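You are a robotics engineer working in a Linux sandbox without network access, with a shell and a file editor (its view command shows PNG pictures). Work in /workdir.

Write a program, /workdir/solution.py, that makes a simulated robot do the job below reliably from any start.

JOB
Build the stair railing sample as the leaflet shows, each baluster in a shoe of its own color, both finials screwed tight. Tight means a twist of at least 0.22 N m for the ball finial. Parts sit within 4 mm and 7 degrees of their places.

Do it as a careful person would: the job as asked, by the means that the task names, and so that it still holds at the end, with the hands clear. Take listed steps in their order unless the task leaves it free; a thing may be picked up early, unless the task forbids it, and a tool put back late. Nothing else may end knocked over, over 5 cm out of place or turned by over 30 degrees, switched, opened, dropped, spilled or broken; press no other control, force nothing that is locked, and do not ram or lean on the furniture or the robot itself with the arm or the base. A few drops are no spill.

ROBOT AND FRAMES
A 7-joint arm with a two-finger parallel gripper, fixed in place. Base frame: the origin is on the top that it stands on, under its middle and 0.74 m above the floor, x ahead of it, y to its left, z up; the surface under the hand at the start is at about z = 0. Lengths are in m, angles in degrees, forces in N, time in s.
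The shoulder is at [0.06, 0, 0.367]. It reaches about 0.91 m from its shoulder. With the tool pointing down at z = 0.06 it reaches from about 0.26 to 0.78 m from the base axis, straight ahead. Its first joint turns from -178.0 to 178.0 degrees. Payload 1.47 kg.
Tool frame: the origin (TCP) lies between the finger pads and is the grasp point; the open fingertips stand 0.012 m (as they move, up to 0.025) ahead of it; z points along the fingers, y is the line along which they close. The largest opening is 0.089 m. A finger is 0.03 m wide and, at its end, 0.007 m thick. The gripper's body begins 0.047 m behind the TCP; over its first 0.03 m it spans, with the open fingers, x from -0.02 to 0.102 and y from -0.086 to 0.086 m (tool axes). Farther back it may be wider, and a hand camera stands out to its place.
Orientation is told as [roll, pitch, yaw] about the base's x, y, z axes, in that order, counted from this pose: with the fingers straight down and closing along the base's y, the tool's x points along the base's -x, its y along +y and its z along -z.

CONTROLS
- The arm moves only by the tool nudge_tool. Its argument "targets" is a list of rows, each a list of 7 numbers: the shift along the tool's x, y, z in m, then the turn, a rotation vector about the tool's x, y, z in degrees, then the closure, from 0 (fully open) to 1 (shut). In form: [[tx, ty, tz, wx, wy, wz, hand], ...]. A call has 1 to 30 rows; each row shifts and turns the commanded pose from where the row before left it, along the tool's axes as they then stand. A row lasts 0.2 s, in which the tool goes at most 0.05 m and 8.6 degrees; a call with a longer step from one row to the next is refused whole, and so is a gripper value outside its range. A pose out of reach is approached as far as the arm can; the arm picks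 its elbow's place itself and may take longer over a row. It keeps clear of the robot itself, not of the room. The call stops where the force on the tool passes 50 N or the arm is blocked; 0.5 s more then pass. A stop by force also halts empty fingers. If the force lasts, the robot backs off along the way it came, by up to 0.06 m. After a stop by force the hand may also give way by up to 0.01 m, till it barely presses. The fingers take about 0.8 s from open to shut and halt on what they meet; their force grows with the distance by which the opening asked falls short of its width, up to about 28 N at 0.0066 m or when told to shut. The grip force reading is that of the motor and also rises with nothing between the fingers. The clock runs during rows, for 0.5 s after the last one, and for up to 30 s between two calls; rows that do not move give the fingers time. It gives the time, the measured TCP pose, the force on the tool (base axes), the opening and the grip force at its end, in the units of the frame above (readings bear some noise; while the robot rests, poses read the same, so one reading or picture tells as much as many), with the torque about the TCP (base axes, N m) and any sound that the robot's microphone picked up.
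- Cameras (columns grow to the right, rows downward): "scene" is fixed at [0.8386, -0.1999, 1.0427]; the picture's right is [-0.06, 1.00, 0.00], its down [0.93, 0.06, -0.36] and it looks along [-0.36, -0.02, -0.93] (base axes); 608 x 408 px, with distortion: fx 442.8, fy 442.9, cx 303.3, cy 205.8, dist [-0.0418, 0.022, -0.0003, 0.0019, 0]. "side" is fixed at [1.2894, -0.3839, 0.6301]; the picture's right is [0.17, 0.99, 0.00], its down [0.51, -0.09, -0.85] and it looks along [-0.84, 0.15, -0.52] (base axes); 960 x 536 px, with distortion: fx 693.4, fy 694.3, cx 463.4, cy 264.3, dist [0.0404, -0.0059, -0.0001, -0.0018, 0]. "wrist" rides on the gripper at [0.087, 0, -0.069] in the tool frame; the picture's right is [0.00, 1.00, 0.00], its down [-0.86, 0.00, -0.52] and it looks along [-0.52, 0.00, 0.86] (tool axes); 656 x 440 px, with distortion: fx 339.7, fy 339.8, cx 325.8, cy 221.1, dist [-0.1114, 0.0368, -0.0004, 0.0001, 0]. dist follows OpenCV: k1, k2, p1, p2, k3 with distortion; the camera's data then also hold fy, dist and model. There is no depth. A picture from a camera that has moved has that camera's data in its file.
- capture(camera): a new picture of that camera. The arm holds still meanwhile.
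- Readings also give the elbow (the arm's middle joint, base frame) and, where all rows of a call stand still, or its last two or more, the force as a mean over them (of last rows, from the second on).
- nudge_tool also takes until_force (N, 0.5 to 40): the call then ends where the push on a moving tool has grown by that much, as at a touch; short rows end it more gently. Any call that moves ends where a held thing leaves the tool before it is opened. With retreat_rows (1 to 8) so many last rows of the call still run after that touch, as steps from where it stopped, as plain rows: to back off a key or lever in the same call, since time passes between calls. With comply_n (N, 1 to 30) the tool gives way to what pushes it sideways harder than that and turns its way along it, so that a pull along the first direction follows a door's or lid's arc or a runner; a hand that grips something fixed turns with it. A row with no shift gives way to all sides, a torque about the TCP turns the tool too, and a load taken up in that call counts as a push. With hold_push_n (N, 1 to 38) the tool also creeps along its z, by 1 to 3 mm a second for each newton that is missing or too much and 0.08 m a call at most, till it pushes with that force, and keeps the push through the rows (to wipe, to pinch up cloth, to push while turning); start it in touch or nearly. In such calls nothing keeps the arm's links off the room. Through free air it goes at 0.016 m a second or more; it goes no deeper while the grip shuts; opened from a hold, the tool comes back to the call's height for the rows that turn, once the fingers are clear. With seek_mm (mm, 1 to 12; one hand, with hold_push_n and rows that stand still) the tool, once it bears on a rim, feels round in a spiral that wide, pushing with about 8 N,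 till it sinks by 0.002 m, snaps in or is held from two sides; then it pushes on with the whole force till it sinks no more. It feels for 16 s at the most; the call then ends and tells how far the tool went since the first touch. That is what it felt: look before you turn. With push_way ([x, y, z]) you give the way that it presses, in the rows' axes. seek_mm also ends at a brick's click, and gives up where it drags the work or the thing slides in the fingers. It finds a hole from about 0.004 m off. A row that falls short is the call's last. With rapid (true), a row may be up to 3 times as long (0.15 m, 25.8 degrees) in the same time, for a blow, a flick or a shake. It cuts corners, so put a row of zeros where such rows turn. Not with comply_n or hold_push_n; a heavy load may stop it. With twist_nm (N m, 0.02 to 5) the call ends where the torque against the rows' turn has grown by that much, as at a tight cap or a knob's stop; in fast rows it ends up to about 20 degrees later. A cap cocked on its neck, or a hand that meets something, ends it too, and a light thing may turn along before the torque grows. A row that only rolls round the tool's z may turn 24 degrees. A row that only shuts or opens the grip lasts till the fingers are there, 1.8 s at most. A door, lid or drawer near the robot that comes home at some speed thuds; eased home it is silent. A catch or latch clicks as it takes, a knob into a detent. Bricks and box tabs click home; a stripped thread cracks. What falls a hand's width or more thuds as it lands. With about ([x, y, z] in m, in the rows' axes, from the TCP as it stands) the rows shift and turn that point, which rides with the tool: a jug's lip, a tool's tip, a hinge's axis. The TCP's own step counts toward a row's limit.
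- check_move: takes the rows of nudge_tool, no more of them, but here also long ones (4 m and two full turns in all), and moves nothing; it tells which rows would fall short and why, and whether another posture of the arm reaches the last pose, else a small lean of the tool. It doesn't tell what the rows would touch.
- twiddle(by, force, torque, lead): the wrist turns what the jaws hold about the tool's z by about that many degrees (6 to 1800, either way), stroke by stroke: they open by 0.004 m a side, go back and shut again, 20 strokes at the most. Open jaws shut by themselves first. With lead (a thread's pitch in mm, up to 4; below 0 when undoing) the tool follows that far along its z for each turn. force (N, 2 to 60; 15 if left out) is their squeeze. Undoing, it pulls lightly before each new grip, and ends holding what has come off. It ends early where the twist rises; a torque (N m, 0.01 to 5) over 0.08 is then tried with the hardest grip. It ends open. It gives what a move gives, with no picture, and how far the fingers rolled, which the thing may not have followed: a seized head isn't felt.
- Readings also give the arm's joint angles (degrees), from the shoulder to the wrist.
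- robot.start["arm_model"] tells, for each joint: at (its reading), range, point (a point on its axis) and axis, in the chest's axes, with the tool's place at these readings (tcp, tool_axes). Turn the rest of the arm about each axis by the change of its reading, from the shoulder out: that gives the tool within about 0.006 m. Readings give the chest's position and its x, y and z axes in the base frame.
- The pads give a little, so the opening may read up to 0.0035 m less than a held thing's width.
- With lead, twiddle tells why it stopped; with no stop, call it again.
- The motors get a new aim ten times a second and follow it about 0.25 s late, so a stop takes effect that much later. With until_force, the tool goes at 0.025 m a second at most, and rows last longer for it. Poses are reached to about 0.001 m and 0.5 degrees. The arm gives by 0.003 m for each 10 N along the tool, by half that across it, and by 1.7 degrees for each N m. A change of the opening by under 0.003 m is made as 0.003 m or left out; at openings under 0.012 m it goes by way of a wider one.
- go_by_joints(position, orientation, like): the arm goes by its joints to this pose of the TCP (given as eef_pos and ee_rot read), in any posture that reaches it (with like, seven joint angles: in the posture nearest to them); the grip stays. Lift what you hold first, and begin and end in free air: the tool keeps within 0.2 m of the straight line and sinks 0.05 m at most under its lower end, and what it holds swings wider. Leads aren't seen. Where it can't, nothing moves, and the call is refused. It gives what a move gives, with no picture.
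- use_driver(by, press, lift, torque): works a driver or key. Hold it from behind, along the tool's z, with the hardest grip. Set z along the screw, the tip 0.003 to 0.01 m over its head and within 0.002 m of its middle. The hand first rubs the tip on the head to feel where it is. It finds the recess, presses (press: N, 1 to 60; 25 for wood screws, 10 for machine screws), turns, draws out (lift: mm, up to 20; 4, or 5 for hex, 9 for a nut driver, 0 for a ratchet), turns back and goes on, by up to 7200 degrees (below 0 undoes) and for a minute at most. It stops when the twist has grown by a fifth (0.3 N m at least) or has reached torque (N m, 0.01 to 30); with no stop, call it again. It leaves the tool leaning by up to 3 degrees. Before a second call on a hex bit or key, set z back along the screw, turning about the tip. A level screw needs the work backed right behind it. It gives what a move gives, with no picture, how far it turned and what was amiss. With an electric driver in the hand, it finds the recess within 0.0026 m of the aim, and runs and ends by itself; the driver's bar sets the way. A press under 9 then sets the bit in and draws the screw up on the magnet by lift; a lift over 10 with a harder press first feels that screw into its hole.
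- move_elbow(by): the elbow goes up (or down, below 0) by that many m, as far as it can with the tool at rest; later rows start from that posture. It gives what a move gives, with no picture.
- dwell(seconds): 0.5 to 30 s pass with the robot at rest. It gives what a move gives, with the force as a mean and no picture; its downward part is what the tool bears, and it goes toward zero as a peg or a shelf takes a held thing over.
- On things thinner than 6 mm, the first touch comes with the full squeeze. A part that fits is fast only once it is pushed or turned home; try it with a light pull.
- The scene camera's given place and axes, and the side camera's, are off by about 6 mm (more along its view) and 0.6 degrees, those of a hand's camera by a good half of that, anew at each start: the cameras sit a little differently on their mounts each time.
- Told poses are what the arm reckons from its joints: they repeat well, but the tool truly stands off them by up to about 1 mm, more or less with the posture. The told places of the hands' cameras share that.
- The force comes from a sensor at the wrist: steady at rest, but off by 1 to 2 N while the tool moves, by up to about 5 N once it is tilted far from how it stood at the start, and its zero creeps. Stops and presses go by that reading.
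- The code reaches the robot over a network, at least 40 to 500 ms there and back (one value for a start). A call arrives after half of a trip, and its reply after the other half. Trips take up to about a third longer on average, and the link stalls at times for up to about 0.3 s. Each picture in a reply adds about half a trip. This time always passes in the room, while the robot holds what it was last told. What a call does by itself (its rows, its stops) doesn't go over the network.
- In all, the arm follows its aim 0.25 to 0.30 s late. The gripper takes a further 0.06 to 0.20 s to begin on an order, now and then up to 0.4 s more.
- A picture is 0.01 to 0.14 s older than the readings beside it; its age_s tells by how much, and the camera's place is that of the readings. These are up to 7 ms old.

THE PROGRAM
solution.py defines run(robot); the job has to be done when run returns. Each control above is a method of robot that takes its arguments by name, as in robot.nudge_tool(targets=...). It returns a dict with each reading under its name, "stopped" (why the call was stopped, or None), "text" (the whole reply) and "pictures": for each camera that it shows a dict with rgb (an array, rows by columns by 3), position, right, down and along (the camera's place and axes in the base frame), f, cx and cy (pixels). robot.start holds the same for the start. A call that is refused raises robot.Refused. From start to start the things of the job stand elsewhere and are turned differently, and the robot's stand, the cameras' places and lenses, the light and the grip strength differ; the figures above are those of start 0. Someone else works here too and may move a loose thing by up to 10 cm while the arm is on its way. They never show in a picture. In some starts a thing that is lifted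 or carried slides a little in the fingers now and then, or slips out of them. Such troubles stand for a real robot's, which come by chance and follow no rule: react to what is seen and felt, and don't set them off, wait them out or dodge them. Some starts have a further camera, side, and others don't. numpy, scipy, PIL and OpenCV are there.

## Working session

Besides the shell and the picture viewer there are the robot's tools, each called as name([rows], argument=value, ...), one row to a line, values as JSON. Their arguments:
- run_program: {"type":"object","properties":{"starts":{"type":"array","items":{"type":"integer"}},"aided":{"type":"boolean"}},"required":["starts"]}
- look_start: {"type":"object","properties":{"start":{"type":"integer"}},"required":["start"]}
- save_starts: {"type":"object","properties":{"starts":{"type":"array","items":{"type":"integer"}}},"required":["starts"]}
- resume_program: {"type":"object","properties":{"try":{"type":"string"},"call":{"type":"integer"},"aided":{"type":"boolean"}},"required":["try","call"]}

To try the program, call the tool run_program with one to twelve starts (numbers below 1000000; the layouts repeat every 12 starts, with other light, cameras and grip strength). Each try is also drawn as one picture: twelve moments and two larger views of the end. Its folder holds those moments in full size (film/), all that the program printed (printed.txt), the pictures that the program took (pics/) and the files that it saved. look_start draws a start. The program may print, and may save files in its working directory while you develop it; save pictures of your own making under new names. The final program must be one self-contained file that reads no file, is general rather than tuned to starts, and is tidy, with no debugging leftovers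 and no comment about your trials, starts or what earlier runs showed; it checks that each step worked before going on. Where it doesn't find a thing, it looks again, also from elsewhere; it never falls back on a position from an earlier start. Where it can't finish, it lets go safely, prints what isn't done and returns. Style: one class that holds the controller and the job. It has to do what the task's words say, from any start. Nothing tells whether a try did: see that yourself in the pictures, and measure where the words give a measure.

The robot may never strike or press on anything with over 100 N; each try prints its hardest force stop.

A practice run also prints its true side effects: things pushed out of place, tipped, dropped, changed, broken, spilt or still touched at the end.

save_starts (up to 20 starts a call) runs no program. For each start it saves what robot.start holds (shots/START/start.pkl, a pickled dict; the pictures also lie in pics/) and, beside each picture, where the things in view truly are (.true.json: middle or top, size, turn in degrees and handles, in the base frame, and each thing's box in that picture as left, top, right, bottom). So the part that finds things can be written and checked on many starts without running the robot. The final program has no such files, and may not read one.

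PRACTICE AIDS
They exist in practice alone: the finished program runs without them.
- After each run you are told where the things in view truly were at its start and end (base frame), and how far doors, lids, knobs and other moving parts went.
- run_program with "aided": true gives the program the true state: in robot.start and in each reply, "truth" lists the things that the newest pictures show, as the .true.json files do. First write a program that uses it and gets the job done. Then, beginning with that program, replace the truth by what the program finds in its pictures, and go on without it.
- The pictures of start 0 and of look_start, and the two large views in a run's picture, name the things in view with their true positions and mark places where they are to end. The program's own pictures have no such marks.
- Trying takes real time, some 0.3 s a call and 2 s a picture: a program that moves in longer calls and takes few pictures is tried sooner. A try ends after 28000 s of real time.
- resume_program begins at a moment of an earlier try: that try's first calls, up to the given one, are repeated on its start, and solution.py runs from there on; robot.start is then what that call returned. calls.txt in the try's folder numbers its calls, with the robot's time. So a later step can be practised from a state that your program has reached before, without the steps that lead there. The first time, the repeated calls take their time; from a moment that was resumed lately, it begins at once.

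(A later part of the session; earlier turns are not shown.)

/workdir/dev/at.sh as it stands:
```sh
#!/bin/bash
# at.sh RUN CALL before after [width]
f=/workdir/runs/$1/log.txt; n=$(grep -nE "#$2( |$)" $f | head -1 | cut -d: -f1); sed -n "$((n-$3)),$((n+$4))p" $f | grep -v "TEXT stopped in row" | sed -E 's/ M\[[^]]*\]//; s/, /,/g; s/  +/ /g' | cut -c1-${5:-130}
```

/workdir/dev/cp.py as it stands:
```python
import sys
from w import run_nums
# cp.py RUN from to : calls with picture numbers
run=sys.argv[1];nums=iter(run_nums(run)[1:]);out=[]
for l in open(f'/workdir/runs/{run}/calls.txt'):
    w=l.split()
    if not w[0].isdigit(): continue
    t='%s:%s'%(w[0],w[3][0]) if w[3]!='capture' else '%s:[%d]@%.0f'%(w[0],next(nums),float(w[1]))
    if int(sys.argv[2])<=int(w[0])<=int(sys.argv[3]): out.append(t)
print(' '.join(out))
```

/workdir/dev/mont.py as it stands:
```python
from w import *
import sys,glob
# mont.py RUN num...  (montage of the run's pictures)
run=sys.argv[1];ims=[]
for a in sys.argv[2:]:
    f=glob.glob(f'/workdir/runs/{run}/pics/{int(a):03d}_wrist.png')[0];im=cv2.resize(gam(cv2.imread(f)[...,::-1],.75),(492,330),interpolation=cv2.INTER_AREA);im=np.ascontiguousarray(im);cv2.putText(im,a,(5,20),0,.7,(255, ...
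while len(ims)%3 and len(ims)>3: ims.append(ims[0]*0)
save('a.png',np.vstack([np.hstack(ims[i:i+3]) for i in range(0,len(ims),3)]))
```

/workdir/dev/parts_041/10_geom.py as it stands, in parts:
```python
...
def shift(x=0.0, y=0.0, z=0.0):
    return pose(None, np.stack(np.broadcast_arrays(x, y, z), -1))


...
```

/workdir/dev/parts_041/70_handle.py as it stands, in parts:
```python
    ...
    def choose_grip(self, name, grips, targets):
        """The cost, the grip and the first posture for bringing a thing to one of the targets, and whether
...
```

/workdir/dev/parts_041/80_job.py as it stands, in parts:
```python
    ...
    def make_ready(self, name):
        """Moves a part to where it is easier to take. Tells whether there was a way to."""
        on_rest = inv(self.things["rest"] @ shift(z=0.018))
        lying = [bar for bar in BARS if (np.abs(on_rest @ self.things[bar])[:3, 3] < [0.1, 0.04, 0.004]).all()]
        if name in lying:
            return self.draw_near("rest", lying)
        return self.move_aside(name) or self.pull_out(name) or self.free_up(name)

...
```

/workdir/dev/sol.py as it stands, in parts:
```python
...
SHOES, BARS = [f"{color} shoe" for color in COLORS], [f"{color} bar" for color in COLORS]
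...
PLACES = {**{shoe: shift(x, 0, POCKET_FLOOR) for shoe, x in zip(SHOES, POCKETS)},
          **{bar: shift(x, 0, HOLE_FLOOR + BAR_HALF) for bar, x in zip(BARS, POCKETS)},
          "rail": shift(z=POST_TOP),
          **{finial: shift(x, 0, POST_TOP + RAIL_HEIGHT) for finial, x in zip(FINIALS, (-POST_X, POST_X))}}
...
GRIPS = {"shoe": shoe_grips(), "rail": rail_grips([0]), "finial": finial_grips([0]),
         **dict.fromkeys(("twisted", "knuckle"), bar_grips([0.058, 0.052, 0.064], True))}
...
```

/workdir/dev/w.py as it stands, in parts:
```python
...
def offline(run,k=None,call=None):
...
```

```bash
cd /workdir/dev; cat parts/50_vision.py
```

```text
# ---------------------------------------------------------------- what the things look like

def loft(rings, sides=4, x=0.0, y=0.0):
    """A surface through rings (half length, half width, height[, twist]) listed up the outside."""
    rings = np.array([(*ring, 0)[:4] for ring in rings], float)
    angle = (np.arange(sides + 1) + 0.5) * 2 * np.pi / sides
    corners = np.c_[np.cos(angle), np.sin(angle)] * (np.sqrt(2) if sides == 4 else 1)
    return carry(shift(x, y, rings[:, 2]) @ turn(2, rings[:, 3]),
                 np.dstack([corners * rings[:, None, :2], np.zeros((len(rings), sides + 1))]))


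def even(*rings):
    """Rings as long as they are wide, from (half width, height) in mm."""
    return [(half / 1000, half / 1000, z / 1000, *wind) for half, z, *wind in rings]


def rounded(half_x, half_y, z, radius, angles):
    return [(half_x - radius * (1 - np.cos(a)), half_y - radius * (1 - np.cos(a)), z + radius * np.sin(a))
            for a in np.radians(angles)]


def sampled(colored, plain, spacing):
    """Edge points with the normals of both faces, points of the colored faces, and all triangles.

    The spacing (mm, for each axis) is wider along a long thing, so that its ends count as much as its sides.
    """
    edges, triangles = [], []
    for mesh in colored + plain:
        a, b, c, d = mesh[:-1, :-1], mesh[:-1, 1:], mesh[1:, 1:], mesh[1:, :-1]
        normals = unit(np.cross(c - a, d - b))
        triangles.append(np.concatenate([np.stack(t, 2).reshape(-1, 3, 3) for t in ((a, b, c), (a, c, d))]))
        for crease in ((a[1:], b[1:], normals[:-1], normals[1:]), (a, d, np.roll(normals, 1, 1), normals)):
            for start, end, one, other in np.stack(crease, 2).reshape(-1, 4, 3):
                count = int(np.ceil(norm(1000 * (end - start) / spacing) - 0.3)) if one @ other < 0.9995 else 0
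                edges += [(start + (end - start) * (k + 1) / (count + 1), one, other) for k in range(count)]
    rng = np.random.default_rng(0)
    skin = np.concatenate(triangles[:len(colored)])
    areas = np.cross(skin[:, 1] - skin[:, 0], skin[:, 2] - skin[:, 0])
    picks = rng.choice(len(skin), 160, p=norm(areas, axis=1) / norm(areas, axis=1).sum())
    faces = np.einsum("nk,nkd->nd", rng.dirichlet([2, 2, 2], len(picks)), skin[picks])
    return SimpleNamespace(edges=rng.permutation(np.array(edges)), faces=np.stack([faces, unit(areas[picks])], 1),
                           triangles=np.concatenate(triangles))


def build_shapes():
    arc = np.linspace(0, 90, 5)
    slab = [(0.175, 0.055, 0.004)] + rounded(0.175, 0.055, 0.025, 0.005, arc) + [(0.17, 0.02, TREAD_TOP)]
    pockets = [loft(even((27, 30), (15.5, 30), (15.5, 27), (6.6, 27), (6.6, 10)), x=x) for x in POCKETS]
    posts = [loft(rings, sides, x) for x in (-POST_X, POST_X) for rings, sides in (
        (even((20, 65), (20, 155), (19, 156), (0, 156)), 4), (even((4, 156), (4, 194)), 16))]
    shoe = even((6.6, 0), (15, 0), (15, 12.5), (10.5, 20), (8.5, 20), (6.6, 18), (6.6, 0), (15, 0))
    twisted = even((0, -78, -180), (6, -78, -180), *[(6, z, 4.5 * z) for z in np.arange(-40, 41, 2.5)],
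                   (6, 78, 180), (0, 78, 180))
    half = [(11.5, 4.5), (6.5, 12.5), (8.2, 15), (8.2, 19), (6, 22), (6, 78), (0, 78)]
    knuckle = even(*[(w, -z) for w, z in half[::-1]], *half)
    rail = ([(0.165, 0, 0)] + rounded(0.17, 0.024, 0.005, 0.005, arc - 90)
            + rounded(0.17, 0.024, 0.023, 0.005, arc) + [(0.165, 0.006, RAIL_HEIGHT)])
    bores = [loft(rim, 12, x) for x in (-POST_X, POST_X)
             for rim in (even((7, 28), (4.6, 28), (4.6, 27.5)), even((4.6, 0.5), (4.6, 0), (7, 0)))]
    ball = [(18 * np.cos(a), 29 + 18 * np.sin(a)) for a in np.radians(np.linspace(-54, 90, 13))]
    finial = even((0, 0), (17, 0), (17, 10.5), *ball)
    battens = [loft([(0.1, 0.007, 0), (0.1, 0.007, 0.011), (0.1, 0, 0.011)], y=y) for y in (-0.055, 0.055)]
    ties = [loft([(0.006, 0.048, 0), (0.006, 0.048, 0.004), (0, 0.048, 0.004)], x=x) for x in (-0.05, 0.05)]
    board = carry(shift(0, -0.029, 0.1325) @ turn(0, LEAFLET_SLOPE),
                  loft([(0.21, 0.1485, -0.003), (0.21, 0.1485, 0), (0.19, 0.13, 0)]))
    top = loft([(*TABLE_HALF, -0.002), (*TABLE_HALF, 0), (*(TABLE_HALF - 0.1), 0)])
    return {"tread": sampled([loft(slab)], pockets + posts, 5), "shoe": sampled([loft(shoe)], [], 2.5),
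            "twisted": sampled([loft(twisted)], [], (1.6, 1.6, 4)),
            "knuckle": sampled([loft(knuckle)], [], (1.6, 1.6, 4)),
            "rail": sampled([loft(rail)], bores, (14, 2, 3)), "finial": sampled([loft(finial, 24)], [], 5),
            "rest": sampled(battens + ties, [], (7, 4, 4)), "leaflet": sampled([board], [], 15),
            "table": sampled([top], [], 20)}


SHAPES = build_shapes()

# How each thing can lie on a flat top, the degrees through which its heading ranges, and how unusual that is.
RESTING = {
    "leaflet": [(shift(), 70, 0)], "tread": [(shift(), 180, 0)], "rest": [(shift(), 180, 0)],
    "rail": [(shift(z=height) @ turn(axis, angle) @ shift(z=-RAIL_HEIGHT / 2), 180, 0.1 * (angle != 0))
             for height, axis, angle in ((0.014, 0, 0), (0.024, 0, 90), (0.024, 0, -90), (0.014, 0, 180),
                                         (0.17, 1, 90), (0.17, 1, -90))],
    "shoe": [(shift(), 90, 0), (shift(z=SHOE_HEIGHT) @ turn(0, 180), 90, 0.15),
             (shift(0, 0.008, 0.015) @ turn(0, 90), 360, 0.15)],
    "twisted": [(shift(z=0.018) @ turn(0, 90), 180, 0), (shift(z=0.0085) @ turn(0, 90), 180, 0.1)],
    "knuckle": [(shift(z=0.018) @ turn(0, 90), 180, 0), (shift(z=0.0115) @ turn(0, 90), 180, 0.1)],
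    "finial": [(shift(0, 0.024, 0.017) @ turn(0, 88), 360, 0), (shift(), 1, 0.05)],
}


# ---------------------------------------------------------------- pictures

def tints(rgb, cast=None):
    """Log red/green, log green/blue and log brightness, counted from the grey of the table."""
    light = np.log(cv2.GaussianBlur(rgb.astype(np.float32), (0, 0), 0.7) + 6)
    tint = np.dstack([light[..., 0] - light[..., 1], light[..., 1] - light[..., 2], light.mean(2)])
    pixels = cv2.blur(tint, (9, 9))[::4, ::4].reshape(-1, 3)
    pixels = pixels[pixels[:, 2] > np.median(pixels[:, 2]) - 0.45]
    warmth = pixels[:, 0] + pixels[:, 1]
    grey = np.median(pixels[warmth < np.percentile(warmth, 20)], 0)
    if cast is not None:
        grey[:2] = cast
    return tint - grey, grey[:2]


def ramp(value, low, high):
    return np.clip((value - low) / (high - low), 0, 1)


def color_map(view, name):
    """How much each pixel looks like this thing, from 0 to 1."""
    color = name.split()[0] if name.split()[0] in COLORS + ("table", "leaflet") else "wood"
    if color not in view.colors:
        view.colors[color] = color_share(view.tint, color)
    return view.colors[color]


def color_share(tint, color):
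    red, yellow, light = np.moveaxis(tint, 2, 0)
    strength, hue = np.hypot(red, yellow), np.degrees(np.arctan2(yellow, red))
    vivid = ramp(strength, 0.2, 0.32)
    if color == "black":
        return ramp(light, -0.5, -0.9) * ramp(strength, 0.3, 0.2)
    if color == "silver":
        ground = cv2.morphologyEx(cv2.blur(light, (5, 5)), cv2.MORPH_OPEN, np.ones((45, 45)))
        return ramp(strength, 0.22, 0.12) * ramp(light, -0.8, -0.5) * (0.45 + 0.55 * ramp(light - ground, 0.08, 0.25))
    if color == "gold":
        return vivid * ramp(hue, 60, 68)
    if color == "copper":
        return vivid * ramp(hue, 49, 43)
    if color == "table":
        return ramp(red + yellow, 0.15, 0.07) * ramp(np.abs(light), 0.6, 0.4)
    if color == "leaflet":
        lettering = cv2.blur(ramp(np.abs(light - cv2.blur(light, (5, 5))), 0.025, 0.06), (11, 11))
        return np.maximum(ramp(lettering, 0.05, 0.3) * ramp(light, -0.3, 0), ramp(light, 0.2, 0.5))
    return ramp(strength, 0.16, 0.28) * ramp(hue, 42, 47) * ramp(hue, 68, 62)


def whole_picture(rgb):
    return np.pad(np.ones(np.subtract(rgb.shape[:2], 2), np.uint8), 1)


def make_view(picture, blockers, mount=np.eye(4), cast=None):
    """A picture with its camera, its edge maps, and a mask without the robot (spheres in the base frame)."""
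    rgb = cv2.GaussianBlur(picture["rgb"].astype(np.float32), (0, 0), 0.6)
    dx, dy = (cv2.Sobel(rgb, cv2.CV_32F, *order, scale=1 / 8) for order in ((1, 0), (0, 1)))
    xx, xy, yy = (dx * dx).mean(2), (dx * dy).mean(2), (dy * dy).mean(2)
    view = SimpleNamespace(
        rgb=rgb, grain=cv2.GaussianBlur(np.dstack([xx - yy, 2 * xy]) / (xx + yy + 12)[..., None], (0, 0), 0.8),
        camera=pose(np.array([picture[axis] for axis in ("right", "down", "along")]).T, picture["position"]) @ mount,
        focal=np.array([picture["f"], picture.get("fy", picture["f"])]), colors={},
        centre=np.array([picture["cx"], picture["cy"]]), dist=picture.get("dist", [0] * 5), open=whole_picture(rgb))
    view.tint, view.cast = tints(picture["rgb"], cast)
    for *middle, radius in blockers:
        depth = (middle - view.camera[:3, 3]) @ view.camera[:3, 2]
        if depth > radius + 0.01:
            ball = project(view, middle + radius * unit(grid(*[[-1, -0.4, 0.4, 1]] * 3)))
            cv2.fillConvexPoly(view.open, cv2.convexHull(np.int32(ball)), 0)
    view.open = cv2.erode(view.open, np.ones((7, 7), np.uint8))
    return view


def project(view, points, camera=None):
    camera = view.camera if camera is None else camera
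    local = (points - camera[:3, 3]) @ camera[:3, :3]
    depth = np.maximum(local[..., 2], 1e-4)
    x, y = np.clip(local[..., 0] / depth, -1.6, 1.6), np.clip(local[..., 1] / depth, -1.6, 1.6)
    k1, k2, p1, p2, k3 = view.dist
    r2 = x * x + y * y
    stretch = 1 + r2 * (k1 + r2 * (k2 + r2 * k3)) + 2 * (p1 * y + p2 * x)
    return np.stack([x * stretch + p2 * r2, y * stretch + p1 * r2], -1) * view.focal + view.centre


def read(image, pixels):
    return image[np.clip(pixels[..., 1] + 0.5, 0, image.shape[0] - 1).astype(int),
                 np.clip(pixels[..., 0] + 0.5, 0, image.shape[1] - 1).astype(int)]


def hidden(eyes, points, solids):
    """Whether a solid stands between eye and point."""
    points, eyes = np.broadcast_arrays(points, eyes)
    starts, ways = np.float32(points.reshape(-1, 3).T), np.float32((eyes - points).reshape(-1, 3).T)
    blocked = np.zeros(starts.shape[1], bool)
    for frame, half, radius in zip(np.float32(solids[0]), np.float32(solids[1]), np.float32(solids[2])):
        pace = 1 / (frame[:3, :3].T @ ways + 1e-9)
        middle, spread = frame[:3, :3].T @ (frame[:3, 3:] - starts) * pace, (half + 0.8 * radius)[:, None] * abs(pace)
        enter, leave = (middle - spread).max(0), (middle + spread).min(0)
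        blocked |= (enter < leave) & (leave > 0.015) & (enter < 1)
    return blocked.reshape(points.shape[:-1])


def self_hidden(shape, eye, points):
    """Whether a thing's own surface hides points of it, all in its frame."""
    corner, one, other = shape.triangles[:, 0], *np.moveaxis(shape.triangles[:, 1:] - shape.triangles[:, :1], 1, 0)
    rays, start = unit(points - eye), eye - corner
    scale = rays @ np.cross(other, one).T
    scale[np.abs(scale) < 1e-14] = 1e-14
    u, v = rays @ np.cross(other, start).T / scale, rays @ np.cross(start, one).T / scale
    reach = (other * np.cross(start, one)).sum(1) / scale
    short = (reach > 0) & (reach < norm(points - eye, axis=1)[:, None] - 0.004)
    return ((u > 0) & (v > 0) & (u + v < 1) & short).any(1)


def outline(edges, eyes):
    """For each eye: which edges show, which of them are silhouettes, and the way across each."""
    point, one, other = edges[:, 0], edges[:, 1], edges[:, 2]
    sight = unit(eyes[..., None, :] - point)
    front, behind = dot(sight, one) > 0, dot(sight, other) > 0
    sharp, outward = dot(one, other) < 0.9, one + other
    across = np.cross(np.where(sharp[:, None], np.cross(one, other), np.cross(sight, outward)), sight)
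    across = unit(across) * np.where(dot(across, outward) < 0, -1, 1)[..., None]
    return (front != behind) | (sharp & front), front != behind, across


def thinned(shape, count):
    """The shape with so few samples that about this many edge points show at once."""
    showing = outline(shape.edges, np.array([0.11, 0.23, 0.4]))[0].mean()
    return SimpleNamespace(edges=shape.edges[:int(count / showing)], faces=shape.faces[:count])


def in_view(view, points, solids):
    """The pixels of these points, and whether each of them shows."""
    pixels = project(view, points)
    return pixels, read(view.open, pixels) * (solids is None or ~hidden(view.camera[:3, 3], points, solids))


def ripple(view, frames, solids):
    """For each pose of a twisted bar: how much of the shading along it follows the twist, and the points seen."""
    along = np.arange(-0.0375, 0.04, 0.005)
    side = unit(np.cross(frames[:, :3, 2], frames[:, :3, 3] - view.camera[:3, 3]))[:, None]
    lines = np.stack([carry(frames, along[:, None] * EZ) + off * side for off in (-0.005, -0.002, 0.002, 0.005)], 1)
    pixels, seen = in_view(view, lines, solids)
    light, count = read(view.tint[..., 2], pixels) * seen, seen.sum(2)
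    light = light - seen * (light.sum(2) / np.maximum(count, 1))[..., None]
    wave = 2 * np.abs(light @ np.exp(2j * np.pi * along / TWIST_PERIOD)) ** 2 / np.maximum(count, 12)
    return count, (wave.sum(1) / ((light ** 2).sum((1, 2)) + 0.06))[:, None]


def sockets(view, frames, solids):
    """For each pose of the rail: the points seen, and whether sockets show on its top or are missing underneath."""
    sight = dot(unit(view.camera[:3, 3] - frames[:, :3, 3]), frames[:, :3, 2])[:, None]
    line = carry(frames @ shift(z=RAIL_HEIGHT * (sight[:, 0] > 0)), np.outer(np.arange(-0.105, 0.106, 0.007), EX))
    pixels, seen = in_view(view, line, solids)
    light, seen = read(view.tint[..., 2], pixels), seen[:, 2:-2]
    dark = seen * ramp(np.minimum(light[:, :-4], light[:, 4:]) - light[:, 2:-2], 0.1, 0.3)
    share = dark.sum(1, keepdims=True) / (seen.sum(1, keepdims=True) + 1)
    return seen * np.abs(sight), np.abs(ramp(share, 0, 0.12) - (sight < 0))


def evidence(view, name, frames, shape, solids):
    """For each pose: sums and counts for edges that agree, color inside and outside, a pattern, edges in view."""
    color, eyes = color_map(view, name), carry(inv(frames), view.camera[None, :3, 3])[:, 0]
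    shown, rim, across = outline(shape.edges, eyes)
    (at, seen), (spots, lit) = (in_view(view, carry(frames, part[:, 0]), solids) for part in (shape.edges, shape.faces))
    normal = unit(project(view, carry(frames, shape.edges[:, 0] + 1e-4 * across)) - at)
    seen, lit = seen * shown, lit * (dot(eyes[:, None] - shape.faces[:, 0], shape.faces[:, 1]) > 0)
    pattern = {"twisted": ripple, "rail": sockets}.get(kind_of(name), lambda *_: (lit, 0))(view, frames, solids)
    grain, (nx, ny) = read(view.grain, at), np.moveaxis(normal, -1, 0)
    aligned = grain[..., 0] * (nx * nx - ny * ny) + grain[..., 1] * 2 * nx * ny
    inner, outer = read(color, spots), read(color, at + 4 * normal)
    cues = (seen, aligned), (lit, inner), (seen * rim, outer), pattern, (shown, seen)
< truncated lines 263-272 >
...o((np.abs(project(view, middles) - size / 2) < size * (9 if fitted else 0.75)).all(1))
        for part in np.array_split(inside, len(inside) // 500 + 1):
            found = evidence(view, name, frames[part], shape, solids)
            sums[..., part] += found / np.maximum(norm(middles[part] - view.camera[:3, 3], axis=1), 0.2) ** 2
            share[part] = np.maximum(share[part], found[4, 0] / (found[4, 1] + 1))
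    edges, inner, outer, pattern, _ = sums[:, 0] / (sums[:, 1] + 5)
    agreed = 1.5 * edges + inner - 0.7 * outer
    if kind_of(name) == "twisted":
        return agreed + edges + 0.3 * pattern, share, ramp(pattern, 0.05, 0.55)
    small = kind_of(name) in ("shoe", "finial")
    return agreed - 0.5 * pattern, share, ramp(edges, 0.1, 0.45) if fitted and small else np.ones(len(frames))


def likeness(agreed, share, distinct):
    """In a search, an agreement counts in full only for a distinct thing that is mostly in view."""
    return agreed * np.minimum(share / 0.7, 1) * distinct


def search(score, spots, lying, step, degrees):
    """The pose that scores best, from each way of lying at each spot, narrowed down in rounds."""
    places, lying = np.repeat(spots, len(lying), 0), np.tile(lying, (len(spots), 1, 1))
    scores = score(pose(None, places) @ lying, 30)
    rng = np.random.default_rng(0)
    for keep, reach in ((150, 0.5), (40, 0.35), (20, 0.2), (10, 0.1)):
        best = np.repeat(np.argsort(-scores)[:keep], 10)
        jitter = reach * rng.normal(size=(len(best), 3)) * (np.arange(len(best)) % 10 > 0)[:, None]
        places, lying = places[best] + jitter * [step, step, 0], turn(2, degrees * jitter[:, 2]) @ lying[best]
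        scores = score(pose(None, places) @ lying, 100)
    best = np.argmax(scores)
    return pose(None, places[best]) @ lying[best]


def find_table(views):
    """The table's frame, with y towards the wall: grey ends at its front and ends, and goes on at its back."""
    half_x, half_y = TABLE_HALF
    rim = np.array([(x, -half_y, 0, 0, -1, 0) for x in np.linspace(-0.55, 0.55, 12)]
                   + [(side * half_x, y, 0, side, 0, 0) for side in (-1, 1) for y in np.linspace(-0.3, 0.2, 6)])
    back = np.array([(x, half_y + 0.06, 0) for x in np.linspace(-0.55, 0.55, 12)])

    def score(frames, count):
        total = 0
        for view in views:
            grey = (color_map(view, "table") - 0.5) * view.open
            for width in (0.05,) if count < 50 else (0.008, 0.025, 0.06):
                inner, outer = (read(grey, project(view, carry(frames, rim[:, :3] + way * rim[:, 3:])))
                                for way in (-width, width))
                total = total + np.minimum(inner, -outer).sum(1) + 0.3 * (inner - outer).sum(1)
            total = total + 0.3 * read(grey, project(view, carry(frames, back))).sum(1)
        return total

    spots = np.c_[grid(*[np.arange(-0.7, 0.71, 0.05)] * 2), np.zeros(29 * 29)]
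    return search(score, spots, turn(2, np.arange(0, 360, 6)), 0.05, 6)


def edge_offsets(view, at, normal, reach):
    """How far along its normal each point lies from a strong edge nearby, and that edge's weight."""
    steps = np.arange(-reach - 1, reach + 1.01, 0.25)
    lines = np.float32([(at + side * normal[:, ::-1] * [-1, 1])[:, None] + steps[:, None] * normal[:, None]
                        for side in (-0.7, 0, 0.7)])
    profile = np.mean([cv2.remap(view.rgb, line[..., 0], line[..., 1], cv2.INTER_CUBIC) for line in lines], 0)
    slope, steps = norm(profile[:, 4:] - profile[:, :-4], axis=2), steps[3:-3]
    before, here, after = slope[:, :-2], slope[:, 1:-1], slope[:, 2:]
    peaks = np.where((here >= before) & (here >= after), here, 0)
    best = np.arange(len(at)), (np.sqrt(peaks) * np.exp(-0.5 * (steps / reach) ** 2)).argmax(1)
    bend = np.minimum(before[best] - 2 * here[best] + after[best], -1e-6)
    return steps[best[1]] + 0.25 * np.clip(0.5 * (before[best] - after[best]) / bend, -1, 1), ramp(peaks[best], 3, 15)


def fit(views, name, frame, about, slack, solids, mount_slack=np.zeros(6), reaches=(5, 3, 2, 1.5, 1.5)):
    """Lays a thing's edges on those in the pictures.

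    The thing may shift along and turn about the axes of `about` by some `slack`, and the camera
    on its mount by some `mount_slack`. Returns the thing's pose and the mount's correction.
    """
    shape, scale, values = SHAPES[kind_of(name)], np.r_[slack, mount_slack], np.zeros(12)

    def poses(values):
        return about @ twist(values[:6] * scale[:6]) @ inv(about) @ frame, twist(values[6:] * scale[6:])

    for reach in reaches:
        now, mount = poses(values)
        rows, offsets, weights = [np.eye(12)], [-values], [np.ones(12)]
        for view in views:
            camera = view.camera @ mount
            eye = carry(inv(now), camera[None, :3, 3])[0]
            shown, _, across = outline(shape.edges, eye)
            points, across = shape.edges[shown, 0], across[shown]
            at = project(view, carry(now, points), camera)
            normal = unit(project(view, carry(now, points + 1e-4 * across), camera) - at)
            good = (read(view.open, at + reach * normal) * read(view.open, at - reach * normal) > 0)
            good &= ~hidden(camera[:3, 3], carry(now, points), solids) & ~self_hidden(shape, eye, points)
            if not good.any():
                continue
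            points, at, normal = points[good], at[good], normal[good]
            moved = [poses(values + 1e-3 * change) for change in np.eye(12)]
            rows.append(np.stack([((project(view, carry(thing, points), view.camera @ seat) - at) * normal).sum(1)
                                  for thing, seat in moved], 1) * 1e3)
            offset, weight = edge_offsets(view, at, normal, reach)
            offsets.append(offset)
            weights.append(weight)
        rows, offsets, weights = np.vstack(rows), np.concatenate(offsets), np.concatenate(weights)
        change = np.zeros(12)
        for tolerance in reach * np.array([1, 0.6, 0.4, 0.3, 0.3]):
            trust = weights / (1 + ((offsets - rows @ change) / tolerance) ** 2)
            trust[:12] = 1
            change = np.linalg.solve(rows.T * trust @ rows, rows.T * trust @ offsets)
        values = values + change
    return poses(values)


# For each kind: the spacing of the search, the height of its colored middle, and that patch's radius.
SEARCH = {"leaflet": (0.02, 0.13, 0.1), "tread": (0.012, 0.03, 0.045),
          "rail": (0.012, 0.025, 0.02), "rest": (0.008, 0.01, 0.065), "twisted": (0.006, 0.018, 0.006),
          "knuckle": (0.006, 0.018, 0.008), "shoe": (0.005, 0.012, 0.012), "finial": (0.006, 0.018, 0.014)}
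# How far a fit may shift and turn a thing that lies on a top, is held, or is seen from close by, and the camera.
ON_TOP = np.array([0.004, 0.004, 0, 0, 0, 0.06])
IN_HAND = np.array([0.002, 0.0005, 0.002, 0.005, 0.03, 0.005])
CLOSE_BY = np.array([0.003, 0.003, 0.001, 0.012, 0.012, 0.02])
ON_MOUNT = np.array([0.004, 0.004, 0.004, 0.008, 0.008, 0.008])
# How far a held thing is sought from where it last sat: across and along the line of sight, and in degrees.
SLIDES = {"shoe": (0.007, 0.004, 30), "finial": (0.007, 0.004, 25), "rail": (0, 0, 15)}


def best_of(found):
    """The best of these pairs of a likeness and a pose."""
    return max(found, key=lambda one: one[0])


def middle_of(name, frame):
    return pose(None, carry(frame, SOLIDS[kind_of(name)][:1, :3])[0])


def match(views, name, frame, solids):
    """The agreement and share in view of a thing in one pose, without the parts that it hides itself."""
    shape, shapes = SHAPES[kind_of(name)], []
    for view in views:
        eye = carry(inv(frame), view.camera[None, :3, 3])[0]
        edges = shape.edges[outline(shape.edges, eye)[0]]
        shapes.append(SimpleNamespace(edges=edges[~self_hidden(shape, eye, edges[:, 0])],
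                                      faces=shape.faces[~self_hidden(shape, eye, shape.faces[:, 0])]))
    return np.ravel(agreement(views, name, frame[None], shapes, solids))


def uncovered(view, solids, level):
    """The view without the parts that are covered by those of these solids that rise above a level."""
    mask = view.open.copy()
    for frame, half, radius in zip(*solids):
        corners = carry(frame, grid(*[np.linspace(-1, 1, 4)] * 3) * (half + 0.8 * radius))
        corners = corners[(corners - view.camera[:3, 3]) @ view.camera[:3, 2] > 0.03]
        if (corners[:, 2] > level).any():
            cv2.fillConvexPoly(mask, cv2.convexHull(np.int32(project(view, corners))), 0)
    return SimpleNamespace(**{**vars(view), "open": mask})


def detect(views, name, spots, solids, restings):
    """Seeks a thing, lying in one of these ways, at the spots that show its color. Returns likeness and pose."""
    kind, masked = kind_of(name), [uncovered(view, solids, spots[:, 2].max(initial=0)) for view in views]
    step, height, radius = SEARCH[kind]
    patch = np.c_[radius * grid(*[np.linspace(-0.8, 0.8, 5)] * 2), np.full(25, height)]
    if len(spots) > 300:
        colored, seen = np.zeros((2, len(spots)))
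        for view in masked:
            pixels = project(view, spots[:, None] + patch)
            shown = read(view.open, pixels)
            colored, seen = colored + (read(color_map(view, name), pixels) * shown).sum(1), seen + shown.sum(1)
        share = colored / (seen + 5)
        spots = spots[np.argsort(-share)[:min((share > 0.1).sum(), 1500 if kind == "shoe" else 500)]]
    else:
        masked = views
    shapes = {count: [thinned(SHAPES[kind], count)] * len(views) for count in (30, 100)}
    degrees = min(np.degrees(1.3 * step / np.abs(shapes[30][0].faces[:, 0]).max()), 20)
    core, half = thing_spheres(kind, np.eye(4)), SOLIDS[kind][0, 3:6]
    lengthwise = np.diag(half)[np.argmax(half)]

    def score(frames, count):
        if count == 30:
            return likeness(*agreement(masked, name, frames, shapes[count], None))
        overlapping = clearance(frames, core, solids, 0) < -0.003
        return likeness(*agreement(views, name, frames, shapes[count], solids)) - overlapping

    def fitted(frame):
        return fit(views, name, frame, middle_of(name, frame), ON_TOP * step / 0.006, solids)[0]

    found = [(-np.inf, None)]
    for resting, span, doubt in restings if len(spots) else ():
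        frame = search(score, spots, turn(2, np.arange(-span / 2, span / 2, degrees)) @ resting, step, degrees)
        frames = fitted(frame) @ pose(None, np.outer(np.linspace(-0.3, 0.3, 61), lengthwise))
        frame = fitted(frames[np.argmax(score(frames, 100))])
        found.append((likeness(*match(views, name, frame, solids)) - doubt, frame))
    return best_of(found)


def detect_leaning(views, name, frame, solids):
    """Seeks a thing near a frame in any attitude, as when it leans on something. Returns likeness and pose."""
    kind, middle, rng = kind_of(name), middle_of(name, np.eye(4)), np.random.default_rng(0)
    core, half = thing_spheres(kind, np.eye(4)), SOLIDS[kind][0, 3:6]
    slack = 0.006 * np.r_[1, 1, 1, 1 / np.maximum(np.roll(half, 1), np.roll(half, 2))]
    frames, shapes = frame[None], [thinned(SHAPES[kind], 60)] * len(views)
    for copies, reach, keep in ((15000, [1, 1, 1, 5, 5, 5], 300), (20, 0.4, 150), (20, 0.25, 60), (20, 0.12, 12)):
        jitter = reach * slack * rng.normal(size=(len(frames) * copies, 6))
        jitter[::copies] = 0
        frames = np.repeat(frames, copies, 0) @ middle @ twist(jitter) @ inv(middle)
        floor = (carry(frames, core[:, :3])[..., 2] - core[:, 3]).min(1)
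        scores = likeness(*agreement(views, name, frames, shapes, solids))
        frames = frames[np.argsort((np.minimum(clearance(frames, core, solids, 0), floor) < -0.003) - scores)[:keep]]
    frames = [fit(views, name, one, one @ middle, slack / 2, solids)[0] for one in frames]
    return best_of([(likeness(*match(views, name, one, solids)) - 0.2, one) for one in frames])


def detect_mount(views, tread, solids):
    """Roughly, the tread's pose and the camera's seat on its mount, from where each view alone shows the tread."""
    marks, steps = grid(POCKETS, [-0.03, 0.03], [TREAD_TOP]), np.arange(-0.024, 0.025, 0.004)
    spots, lying = carry(tread, grid(steps, steps, [0])), [(turn(2, heading(tread)), 10, 0)]
    seen = [project(view, carry(detect([view], "tread", spots, solids, lying)[1], marks)) for view in views]

    def poses(values):
        return tread @ twist(values[:6] * ON_TOP * 3), twist(values[6:] * ON_MOUNT)

    def misfit(values):
        frame, mount = poses(values)
        expected = [project(view, carry(frame, marks), view.camera @ mount) for view in views]
        return np.r_[values, 0.3 * np.subtract(expected, seen).ravel()]

    return poses(least_squares(misfit, np.zeros(12), loss="soft_l1").x)


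def detect_held(view, name, frame, tool, solids):
    """Where a held thing's edges show, which was last at this frame but may have slid between the fingers."""
    views = [SimpleNamespace(**{**vars(view), "open": whole_picture(view.rgb), "tint": 0 * view.tint, "colors": {}})]
    kind, middle = kind_of(name), middle_of(name, frame)[:3, 3]
    across = unit(np.cross(tool[:3, 1], middle - view.camera[:3, 3]))
    about = pose(np.c_[across, tool[:3, 1], np.cross(across, tool[:3, 1])], middle)
    x, z, angle = np.unique(grid(np.linspace(-1, 1, 29), [-1, 0, 1], np.linspace(-1, 1, 21)) * SLIDES[kind], axis=0).T
    frames = about @ shift(x, 0, z) @ turn(1, angle) @ inv(about) @ frame
    doubt = 0.09 + 0.009 * np.abs(angle)
    best = np.argmax(agreement(views, name, frames, [thinned(SHAPES[kind], 100)], solids)[0] - doubt)
    found = [fit(views, name, start, about, IN_HAND, solids)[0] for start in (frame, frames[best])]
    stayed, slid = (match(views, name, one, solids)[0] for one in found)
    return found[int(slid > stayed + doubt[best])]


def detect_tip(views, name, frame, tool):
    """Where a held bar hangs, which may have swung: between these pictures, only what lies past its tip changes."""
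    view = views[-1]
    pivot = min(carry(frame, np.outer([-0.068, 0.068], EZ)), key=lambda point: norm(point - tool[:3, 3]))
    about = pose(tool[:3, :3], pivot)
    frames = about @ turn(1, np.arange(-12, 30, 0.2)) @ inv(about) @ frame
    last_rows = project(view, carry(frames, SHAPES[kind_of(name)].edges[:, 0]))[..., 1].max(1)
    column = int(project(view, pivot)[0])
    change = np.ptp([np.log(one.rgb[:, column - 4:column + 5] + 30) for one in views], axis=0).mean((1, 2))
    changed = np.flatnonzero(np.convolve(change > 0.35, np.ones(4), "valid") == 4)
    changed = changed[(changed > last_rows.min() - 3) & (changed < last_rows.max())]
    if not len(changed):
        return frame
    row = changed[0] - 1.5 + np.argmax(np.diff(change[changed[0] - 2:changed[0] + 5]))
    if row < last_rows.min() + 3:
        raise RuntimeError(f"the {name} has swung far in the fingers")
    return frames[np.argmax(last_rows < row)]
```

```bash
cd /workdir/dev; f=../runs/043_start92/log.txt; grep -E "^TROUBLE|^INSTALL|^\* (close|found|guess|cand|lean)|OFF|^  pic" $f | awk '/pic/{p=$2;next}{print p, $0}' | cut -c1-120 | head -70
```

```text
0 * guess leaflet 1.39 [ 767.2 -109.6    0. ]
3 * guess tread 1.48 [446.1 159.8   0. ]
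9 * guess rail 1.32 [516.9 349.3  -0. ]
9 * guess gold bar 1.60 [785.8 226.5  18. ]
9 * guess copper bar 1.43 [681.6 233.7  18. ]
9 * guess rest 1.20 [758.1 228.4   0. ]
9 * guess black bar 1.52 [733.3 230.   18. ]
9 * guess silver bar 2.09 [838.2 223.5  18. ]
9 * guess black shoe 1.36 [ 40.5 300.7  -0. ]
9 * guess gold shoe 1.70 [293.7 325.6   0. ]
9 * guess silver shoe 1.24 [201.4 198.3   0. ]
9 * guess copper shoe 1.47 [102.8 281.7   0. ]
9 * guess first finial 1.56 [374.4 -17.1  17. ]
9 * guess second finial 1.36 [156.1 159.7  17. ]
9 INSTALL black shoe call 35 cpu 66
16 INSTALL gold shoe call 86 cpu 69
18 TROUBLE the arm was stopped while lifting the gold shoe #98
19   OFF gold shoe [-180.6  162.8  -31.5] tilt 0
20 * guess rail 0.93 [447.2 202.4  30. ]
22 * close rail 1.06 [441.3 216.4  31.2]
22 * guess gold shoe 1.64 [293.4 325.6   0. ]
23   OFF rail [ 74.2 145.  -23.6] tilt 0
24 * close gold shoe 1.59 [292.9 324.8   0. ]
24 INSTALL gold shoe call 120 cpu 132
26 TROUBLE the arm was stopped while lifting the gold shoe #133
27   OFF gold shoe [-184.6  150.8  -31.5] tilt 0
28 * guess gold shoe 1.72 [290. 313.   0.]
30 * close gold shoe 1.74 [288.  313.2   0. ]
32 INSTALL gold shoe call 154 cpu 137
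39 INSTALL silver shoe call 202 cpu 140
46 INSTALL copper shoe call 249 cpu 143
63 TROUBLE the arm fell short #340
66 INSTALL copper shoe call 370 cpu 154
102 TROUBLE there is no grip on the copper shoe #566
103   OFF copper shoe [-217.2  157.3  -31.5] tilt 0
104 * guess copper shoe 1.05 [416.1 159.5  30. ]
106 * close copper shoe 0.99 [416.9 156.5  26.1]
107 * guess copper shoe 1.54 [143.7 308.7   0. ]
109 * close copper shoe 1.74 [143.2 307.7   0. ]
114 INSTALL copper shoe call 606 cpu 196
134 TROUBLE the arm was stopped while lifting the copper shoe #719
135   OFF copper shoe [-226.2  151.3  -31.5] tilt 0
136 * guess copper shoe 1.61 [135.5 303.7  -0. ]
138 * close copper shoe 1.65 [135.2 302.8  -0. ]
138 * guess second finial 1.49 [155.2 160.   17. ]
140 * close second finial 1.59 [155.4 159.9  17. ]
140 INSTALL copper shoe call 742 cpu 238
148 TROUBLE the arm was stopped while lifting the copper shoe #785
149   OFF copper shoe [-247.2  160.3  -31.5] tilt 0
150 * guess copper shoe 1.06 [416.8 160.8  30. ]
152 * close copper shoe 1.01 [417.4 156.9  26.2]
152 * guess second finial 0.20 [482.4 322.8  17. ]
153   OFF copper shoe [-302.3  154.2  -26.2] tilt 0
153 * guess second finial 0.55 [171.4 169.   17. ]
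155 * close second finial 1.45 [155.2 160.   17. ]
159 INSTALL copper shoe call 819 cpu 296
160 TROUBLE the arm was stopped while drawing the copper shoe out #831
161   OFF copper shoe [-247.2  160.3  -31.5] tilt 0
162 * guess rail 0.94 [515.9 350.7   0. ]
164 * close rail 1.58 [515.3 349.9   0. ]
164 * guess copper shoe 1.50 [113.8 312.8   0. ]
166 * close copper shoe 1.63 [113.7 311.5   0. ]
166 INSTALL copper shoe call 854 cpu 333
173 INSTALL black bar call 891 cpu 335
180 INSTALL gold bar call 934 cpu 337
182 * guess gold bar 1.75 [768.8 177.1  18. ]
182 * guess copper bar 0.97 [722.6 270.2  18. ]
183 * close copper bar 1.32 [722.9 269.7  18. ]
183 * guess rest 1.37 [758.5 198.    0. ]
183 * guess silver bar 1.85 [791.4 129.8  18. ]
```

```bash
cd /workdir/dev; bash at.sh 043_start92 340 22 3 170; echo; bash at.sh 043_start91 393 12 30 130
```

```text
 TRUEHOLD copper shoe [-0.5 1.6 0. ] tilt 0 est 0 yaw -90.00 est 180
* gripped [ 0.1 -0.2 -0.1 1.7 1.7 -0.7] [-0.1 0.1 -0.5 -0.4 -4. 0.4]
 #326 nud t506 p[0.2027,0.3134,0.1048] r[0.1,-0.1,-90.2] F[0.2,0.1,-1.2] op0.0299 
 pic 61
 TRUEHOLD copper shoe [-0.5 1.3 0. ] tilt 0 est 0 yaw -90.00 est 180
* hold 0.58 [-0.2 0.1 0.4 -0.3 -3.9 0.3]
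 #328 nud t509 p[0.2476,0.3187,0.1043] r[0.2,-0.1,-90.2] F[0.0,0.1,-1.1] op0.0299 
 #329 nud t510 p[0.293,0.3227,0.1045] r[-0.3,0.0,-89.7] F[0.1,0.0,-1.0] op0.0299 
 #330 nud t512 p[0.3374,0.3288,0.1053] r[0.2,-0.1,-90.2] F[0.1,0.1,-1.1] op0.0299 
 #331 go_ t513 p[0.3376,0.3281,0.1044] r[0.2,-0.2,-90.2] F[0.1,0.0,-1.0] op0.0299 
 #332 nud t515 p[0.3821,0.3334,0.105] r[-0.3,0.0,-89.7] F[0.1,0.0,-1.0] op0.0299 
 #333 nud t516 p[0.3819,0.3332,0.105] r[-0.3,0.0,-89.7] F[0.1,0.0,-1.0] op0.0299 
 #334 nud t517 p[0.3817,0.3333,0.1048] r[0.2,-0.1,-90.2] F[0.1,0.1,-1.1] op0.0299 
 pic 62
 TRUEHOLD copper shoe [-0.4 1.2 0. ] tilt 0 est 0 yaw -90.00 est 180
* hold 0.38 [-0. -0. 0.3 -0.3 -4.3 0.1]
 #336 nud t519 p[0.3819,0.3331,0.0748] r[0.2,-0.1,-90.2] F[0.3,0.1,-1.0] op0.0299 
 pic 63
 TRUEHOLD copper shoe [-0.2 1. 0. ] tilt 0 est 0 yaw -90.00 est 180
* hold 0.50 [-0.1 -0.3 0.4 0.1 -1.2 -0. ]
 #338 nud t520 p[0.3824,0.3351,0.0571] r[-0.1,0.0,-89.6] F[-2.6,-6.7,23.0] op0.0299 
 #339 nud t522 p[0.3827,0.3357,0.053] r[0.0,0.2,-89.7] F[-3.0,-5.2,29.9] op0.0299 
 #340 nud t523 p[0.3826,0.3356,0.053] r[0.0,0.3,-89.7] F[-2.1,-4.8,38.0] op0.0299 
TROUBLE the arm fell short #340
 #341 nud t524 p[0.3826,0.3356,0.053] r[0.0,0.3,-89.7] F[-2.1,-4.7,38.0] op0.0299 
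 #342 nud t526 p[0.3812,0.3307,0.0828] r[-0.1,-0.3,-90.0] F[0.2,-0.1,-1.0] op0.0299 

* hold 0.51 [ 0.1 -0. -0. 0. -3.5 0. ]
* seen tread 1.68 0.36 [0.7 0.4 0. 0. 0. 1.1]
 #389 nud t604 p[0.4253,-0.2643,0.1997] r[0.1,69.7,44.8] F[0.1,-0.6,-3.0] op0.0128 
 #390 nud t608 p[0.426,-0.2641,0.157] r[-0.1,69.8,44.7] F[-0.8,-1.2,-0.2] op0.0128 {'until_force': 5} stopped in row 15: the force
* short -1.50
 #391 nud t609 p[0.4259,-0.264,0.1571] r[-1.0,69.4,43.8] F[-0.4,-0.4,-0.6] op0.0204 
 #392 nud t612 p[0.4761,-0.214,0.1835] r[-1.0,69.4,43.8] F[-0.4,-0.4,-0.4] op0.0204 
 pic 64
* seen tread 1.66 0.60 [-0.6 0.4 0. 0. 0. -3.3]
* sits gold bar 1.53 0.91 [ 0.1 -1.4 0.2 16.7 1.9 5.4]
INSTALL silver bar call 393 cpu 111
TROUBLE there is no grip on the silver bar #393
 #394 nud t614 p[0.4759,-0.2141,0.1835] r[-1.0,69.4,43.8] F[-0.4,-0.5,-0.4] op0.0204 
 #395 go_ t616 p[0.3894,-0.1485,0.1691] r[-47.9,36.3,6.5] F[-0.4,-0.4,-0.6] op0.0204 
 #396 nud t616 p[0.3898,-0.1484,0.1692] r[-47.8,36.4,6.5] F[0.0,-0.4,-0.7] op0.0204 
 pic 65
 OFF silver bar [ 228.2 -218.4 -110.5] tilt 90
 #398 go_ t618 p[0.43,-0.1529,0.2053] r[-44.0,27.6,-28.1] F[-0.3,-0.8,-0.6] op0.0204 
 #399 nud t619 p[0.4297,-0.1528,0.2052] r[-44.0,27.6,-28.0] F[-0.2,-0.7,-0.4] op0.0204 
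 pic 66
* on place silver bar [190.2 841.6 28.4] [ 0.1 -0.3 11.2 1.2 -9. 1. ]
* guess silver bar 1.84 [ 599.3 -455.3 18. ]
 #401 go_ t623 p[0.43,-0.1527,0.3057] r[-43.8,27.5,-27.9] F[-0.2,-0.5,-0.5] op0.0204 
 #402 go_ t626 p[0.5832,-0.4332,0.183] r[-12.1,19.0,66.8] F[0.2,-0.3,-0.3] op0.0204 
 #403 go_ t627 p[0.5829,-0.4337,0.1328] r[-12.1,19.1,66.8] F[0.1,0.0,0.0] op0.0204 
 #404 nud t628 p[0.5827,-0.4325,0.1327] r[-12.1,19.1,66.8] F[0.2,-0.6,0.0] op0.0204 
 pic 67
 #406 go_ t631 p[0.5785,-0.4233,0.1332] r[18.0,3.5,171.6] F[0.2,-0.4,-0.3] op0.0204 
 #407 go_ t633 p[0.593,-0.4114,0.1575] r[-1.2,-16.9,-84.4] F[-0.4,-0.4,-0.2] op0.0204 
 #408 go_ t634 p[0.5926,-0.412,0.1072] r[-1.2,-16.9,-84.5] F[-0.1,-0.6,-1.1] op0.0204 
 #409 nud t635 p[0.5925,-0.4115,0.107] r[-1.2,-16.9,-84.5] F[0.2,-0.4,-0.4] op0.0204 
 pic 68
* close silver bar 2.32 [ 601.5 -457.2 18. ]
INSTALL silver bar call 410 cpu 115
* slide rest [ 90. -30. 0. 0. 0. -261.8] 6.56
 #411 nud t639 p[0.5926,-0.4115,0.107] r[-1.2,-16.9,-84.5] F[0.0,-0.5,-0.5] op0.0304 
 #412 go_ t640 p[0.5927,-0.4111,0.1319] r[-1.3,-16.9,-84.5] F[0.1,-0.1,-0.4] op0.0304 
 #413 go_ t642 p[0.5175,-0.5046,0.1032] r[0.2,0.1,-114.2] F[0.1,-0.3,-0.2] op0.0304 
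 #414 nud t644 p[0.5159,-0.506,0.1031] r[0.2,0.1,-114.2] F[0.4,-0.4,-0.3] op0.0304 
 #415 nud t645 p[0.5164,-0.5052,0.0874] r[-0.2,-0.2,-114.2] F[0.1,-0.6,-0.4] op0.0304 
 pic 69
* seen rest 1.72 0.79 [ 3. -0.2 0. 0. 0. -2.3]
```

```bash
cd /workdir/dev; python3 cp.py 041_start92 300 900 | tr ' ' '\n' | grep -E "\[" | tr '\n' ' '
```

```text
305:[340]@457 311:[346]@465 317:[353]@472 319:[355]@474 337:[374]@507 340:[377]@510 344:[381]@513 355:[393]@529 362:[400]@541 368:[407]@551 371:[410]@564 374:[413]@570 378:[417]@576 383:[423]@583 390:[430]@591 392:[432]@594 407:[448]@619 409:[450]@621 412:[453]@623 438:[480]@664 442:[484]@668 446:[488]@672 455:[498]@683 459:[502]@686 463:[506]@690 472:[515]@701 476:[519]@705 480:[523]@709 487:[531]@718 491:[535]@722 495:[539]@725 513:[558]@758 517:[562]@761 521:[566]@765 527:[572]@776 533:[578]@785 534:[579]@785 535:[580]@785 536:[581]@786 540:[585]@790 548:[594]@802 553:[599]@807 555:[601]@810 575:[621]@836 579:[626]@840 582:[629]@842 591:[638]@853 595:[642]@857 598:[645]@860 616:[664]@884 620:[668]@888 623:[671]@890 653:[702]@946 656:[705]@949 658:[707]@950 662:[711]@959 668:[717]@967 669:[718]@967 670:[719]@968 674:[723]@974 675:[724]@974 681:[731]@983 688:[738]@991 690:[740]@993 708:[758]@1022 712:[762]@1026 716:[766]@1030 734:[785]@1052 738:[789]@1056 742:[793]@1060 752:[803]@1074 760:[811]@1086 765:[817]@1093 768:[820]@1096 772:[824]@1102 776:[828]@1107 789:[841]@1126 793:[845]@1132 807:[860]@1151 813:[866]@1158 820:[873]@1166 822:[875]@1169 840:[893]@1197 843:[896]@1199 847:[900]@1203 857:[911]@1218 864:[918]@1228 871:[925]@1236 873:[927]@1239 884:[938]@1256 886:[940]@1257 888:[942]@1259 897:[952]@1278 
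```

```bash
cd /workdir/dev; python3 mont.py 041_start92 423 432 453 480 488 506 572 578 594 599 629 702; cat > n2.py <<'E'
from w import *
b,L=offline('043_start91',call=393)
name='silver bar'
on_rest = inv(b.things["rest"] @ shift(z=0.018))
for bar in BARS: print(bar,(on_rest@b.things[bar])[:3,3])
place=b.things['tread']@PLACES[name]
print(b.choose_grip(name,GRIPS['twisted'],place)[::3])
b.approach=lambda *a:1/0
try: print(b.make_ready(name))
except ZeroDivisionError: print('would go')
E
OMP_NUM_THREADS=1 python3 n2.py | tail -50
```

```text
black bar [0.144 0.191 0.07 ]
gold bar [0.165 0.243 0.07 ]
silver bar [ 0.069 -0.13   0.   ]
copper bar [-0.076 -0.     0.   ]
(inf, False)
False
```

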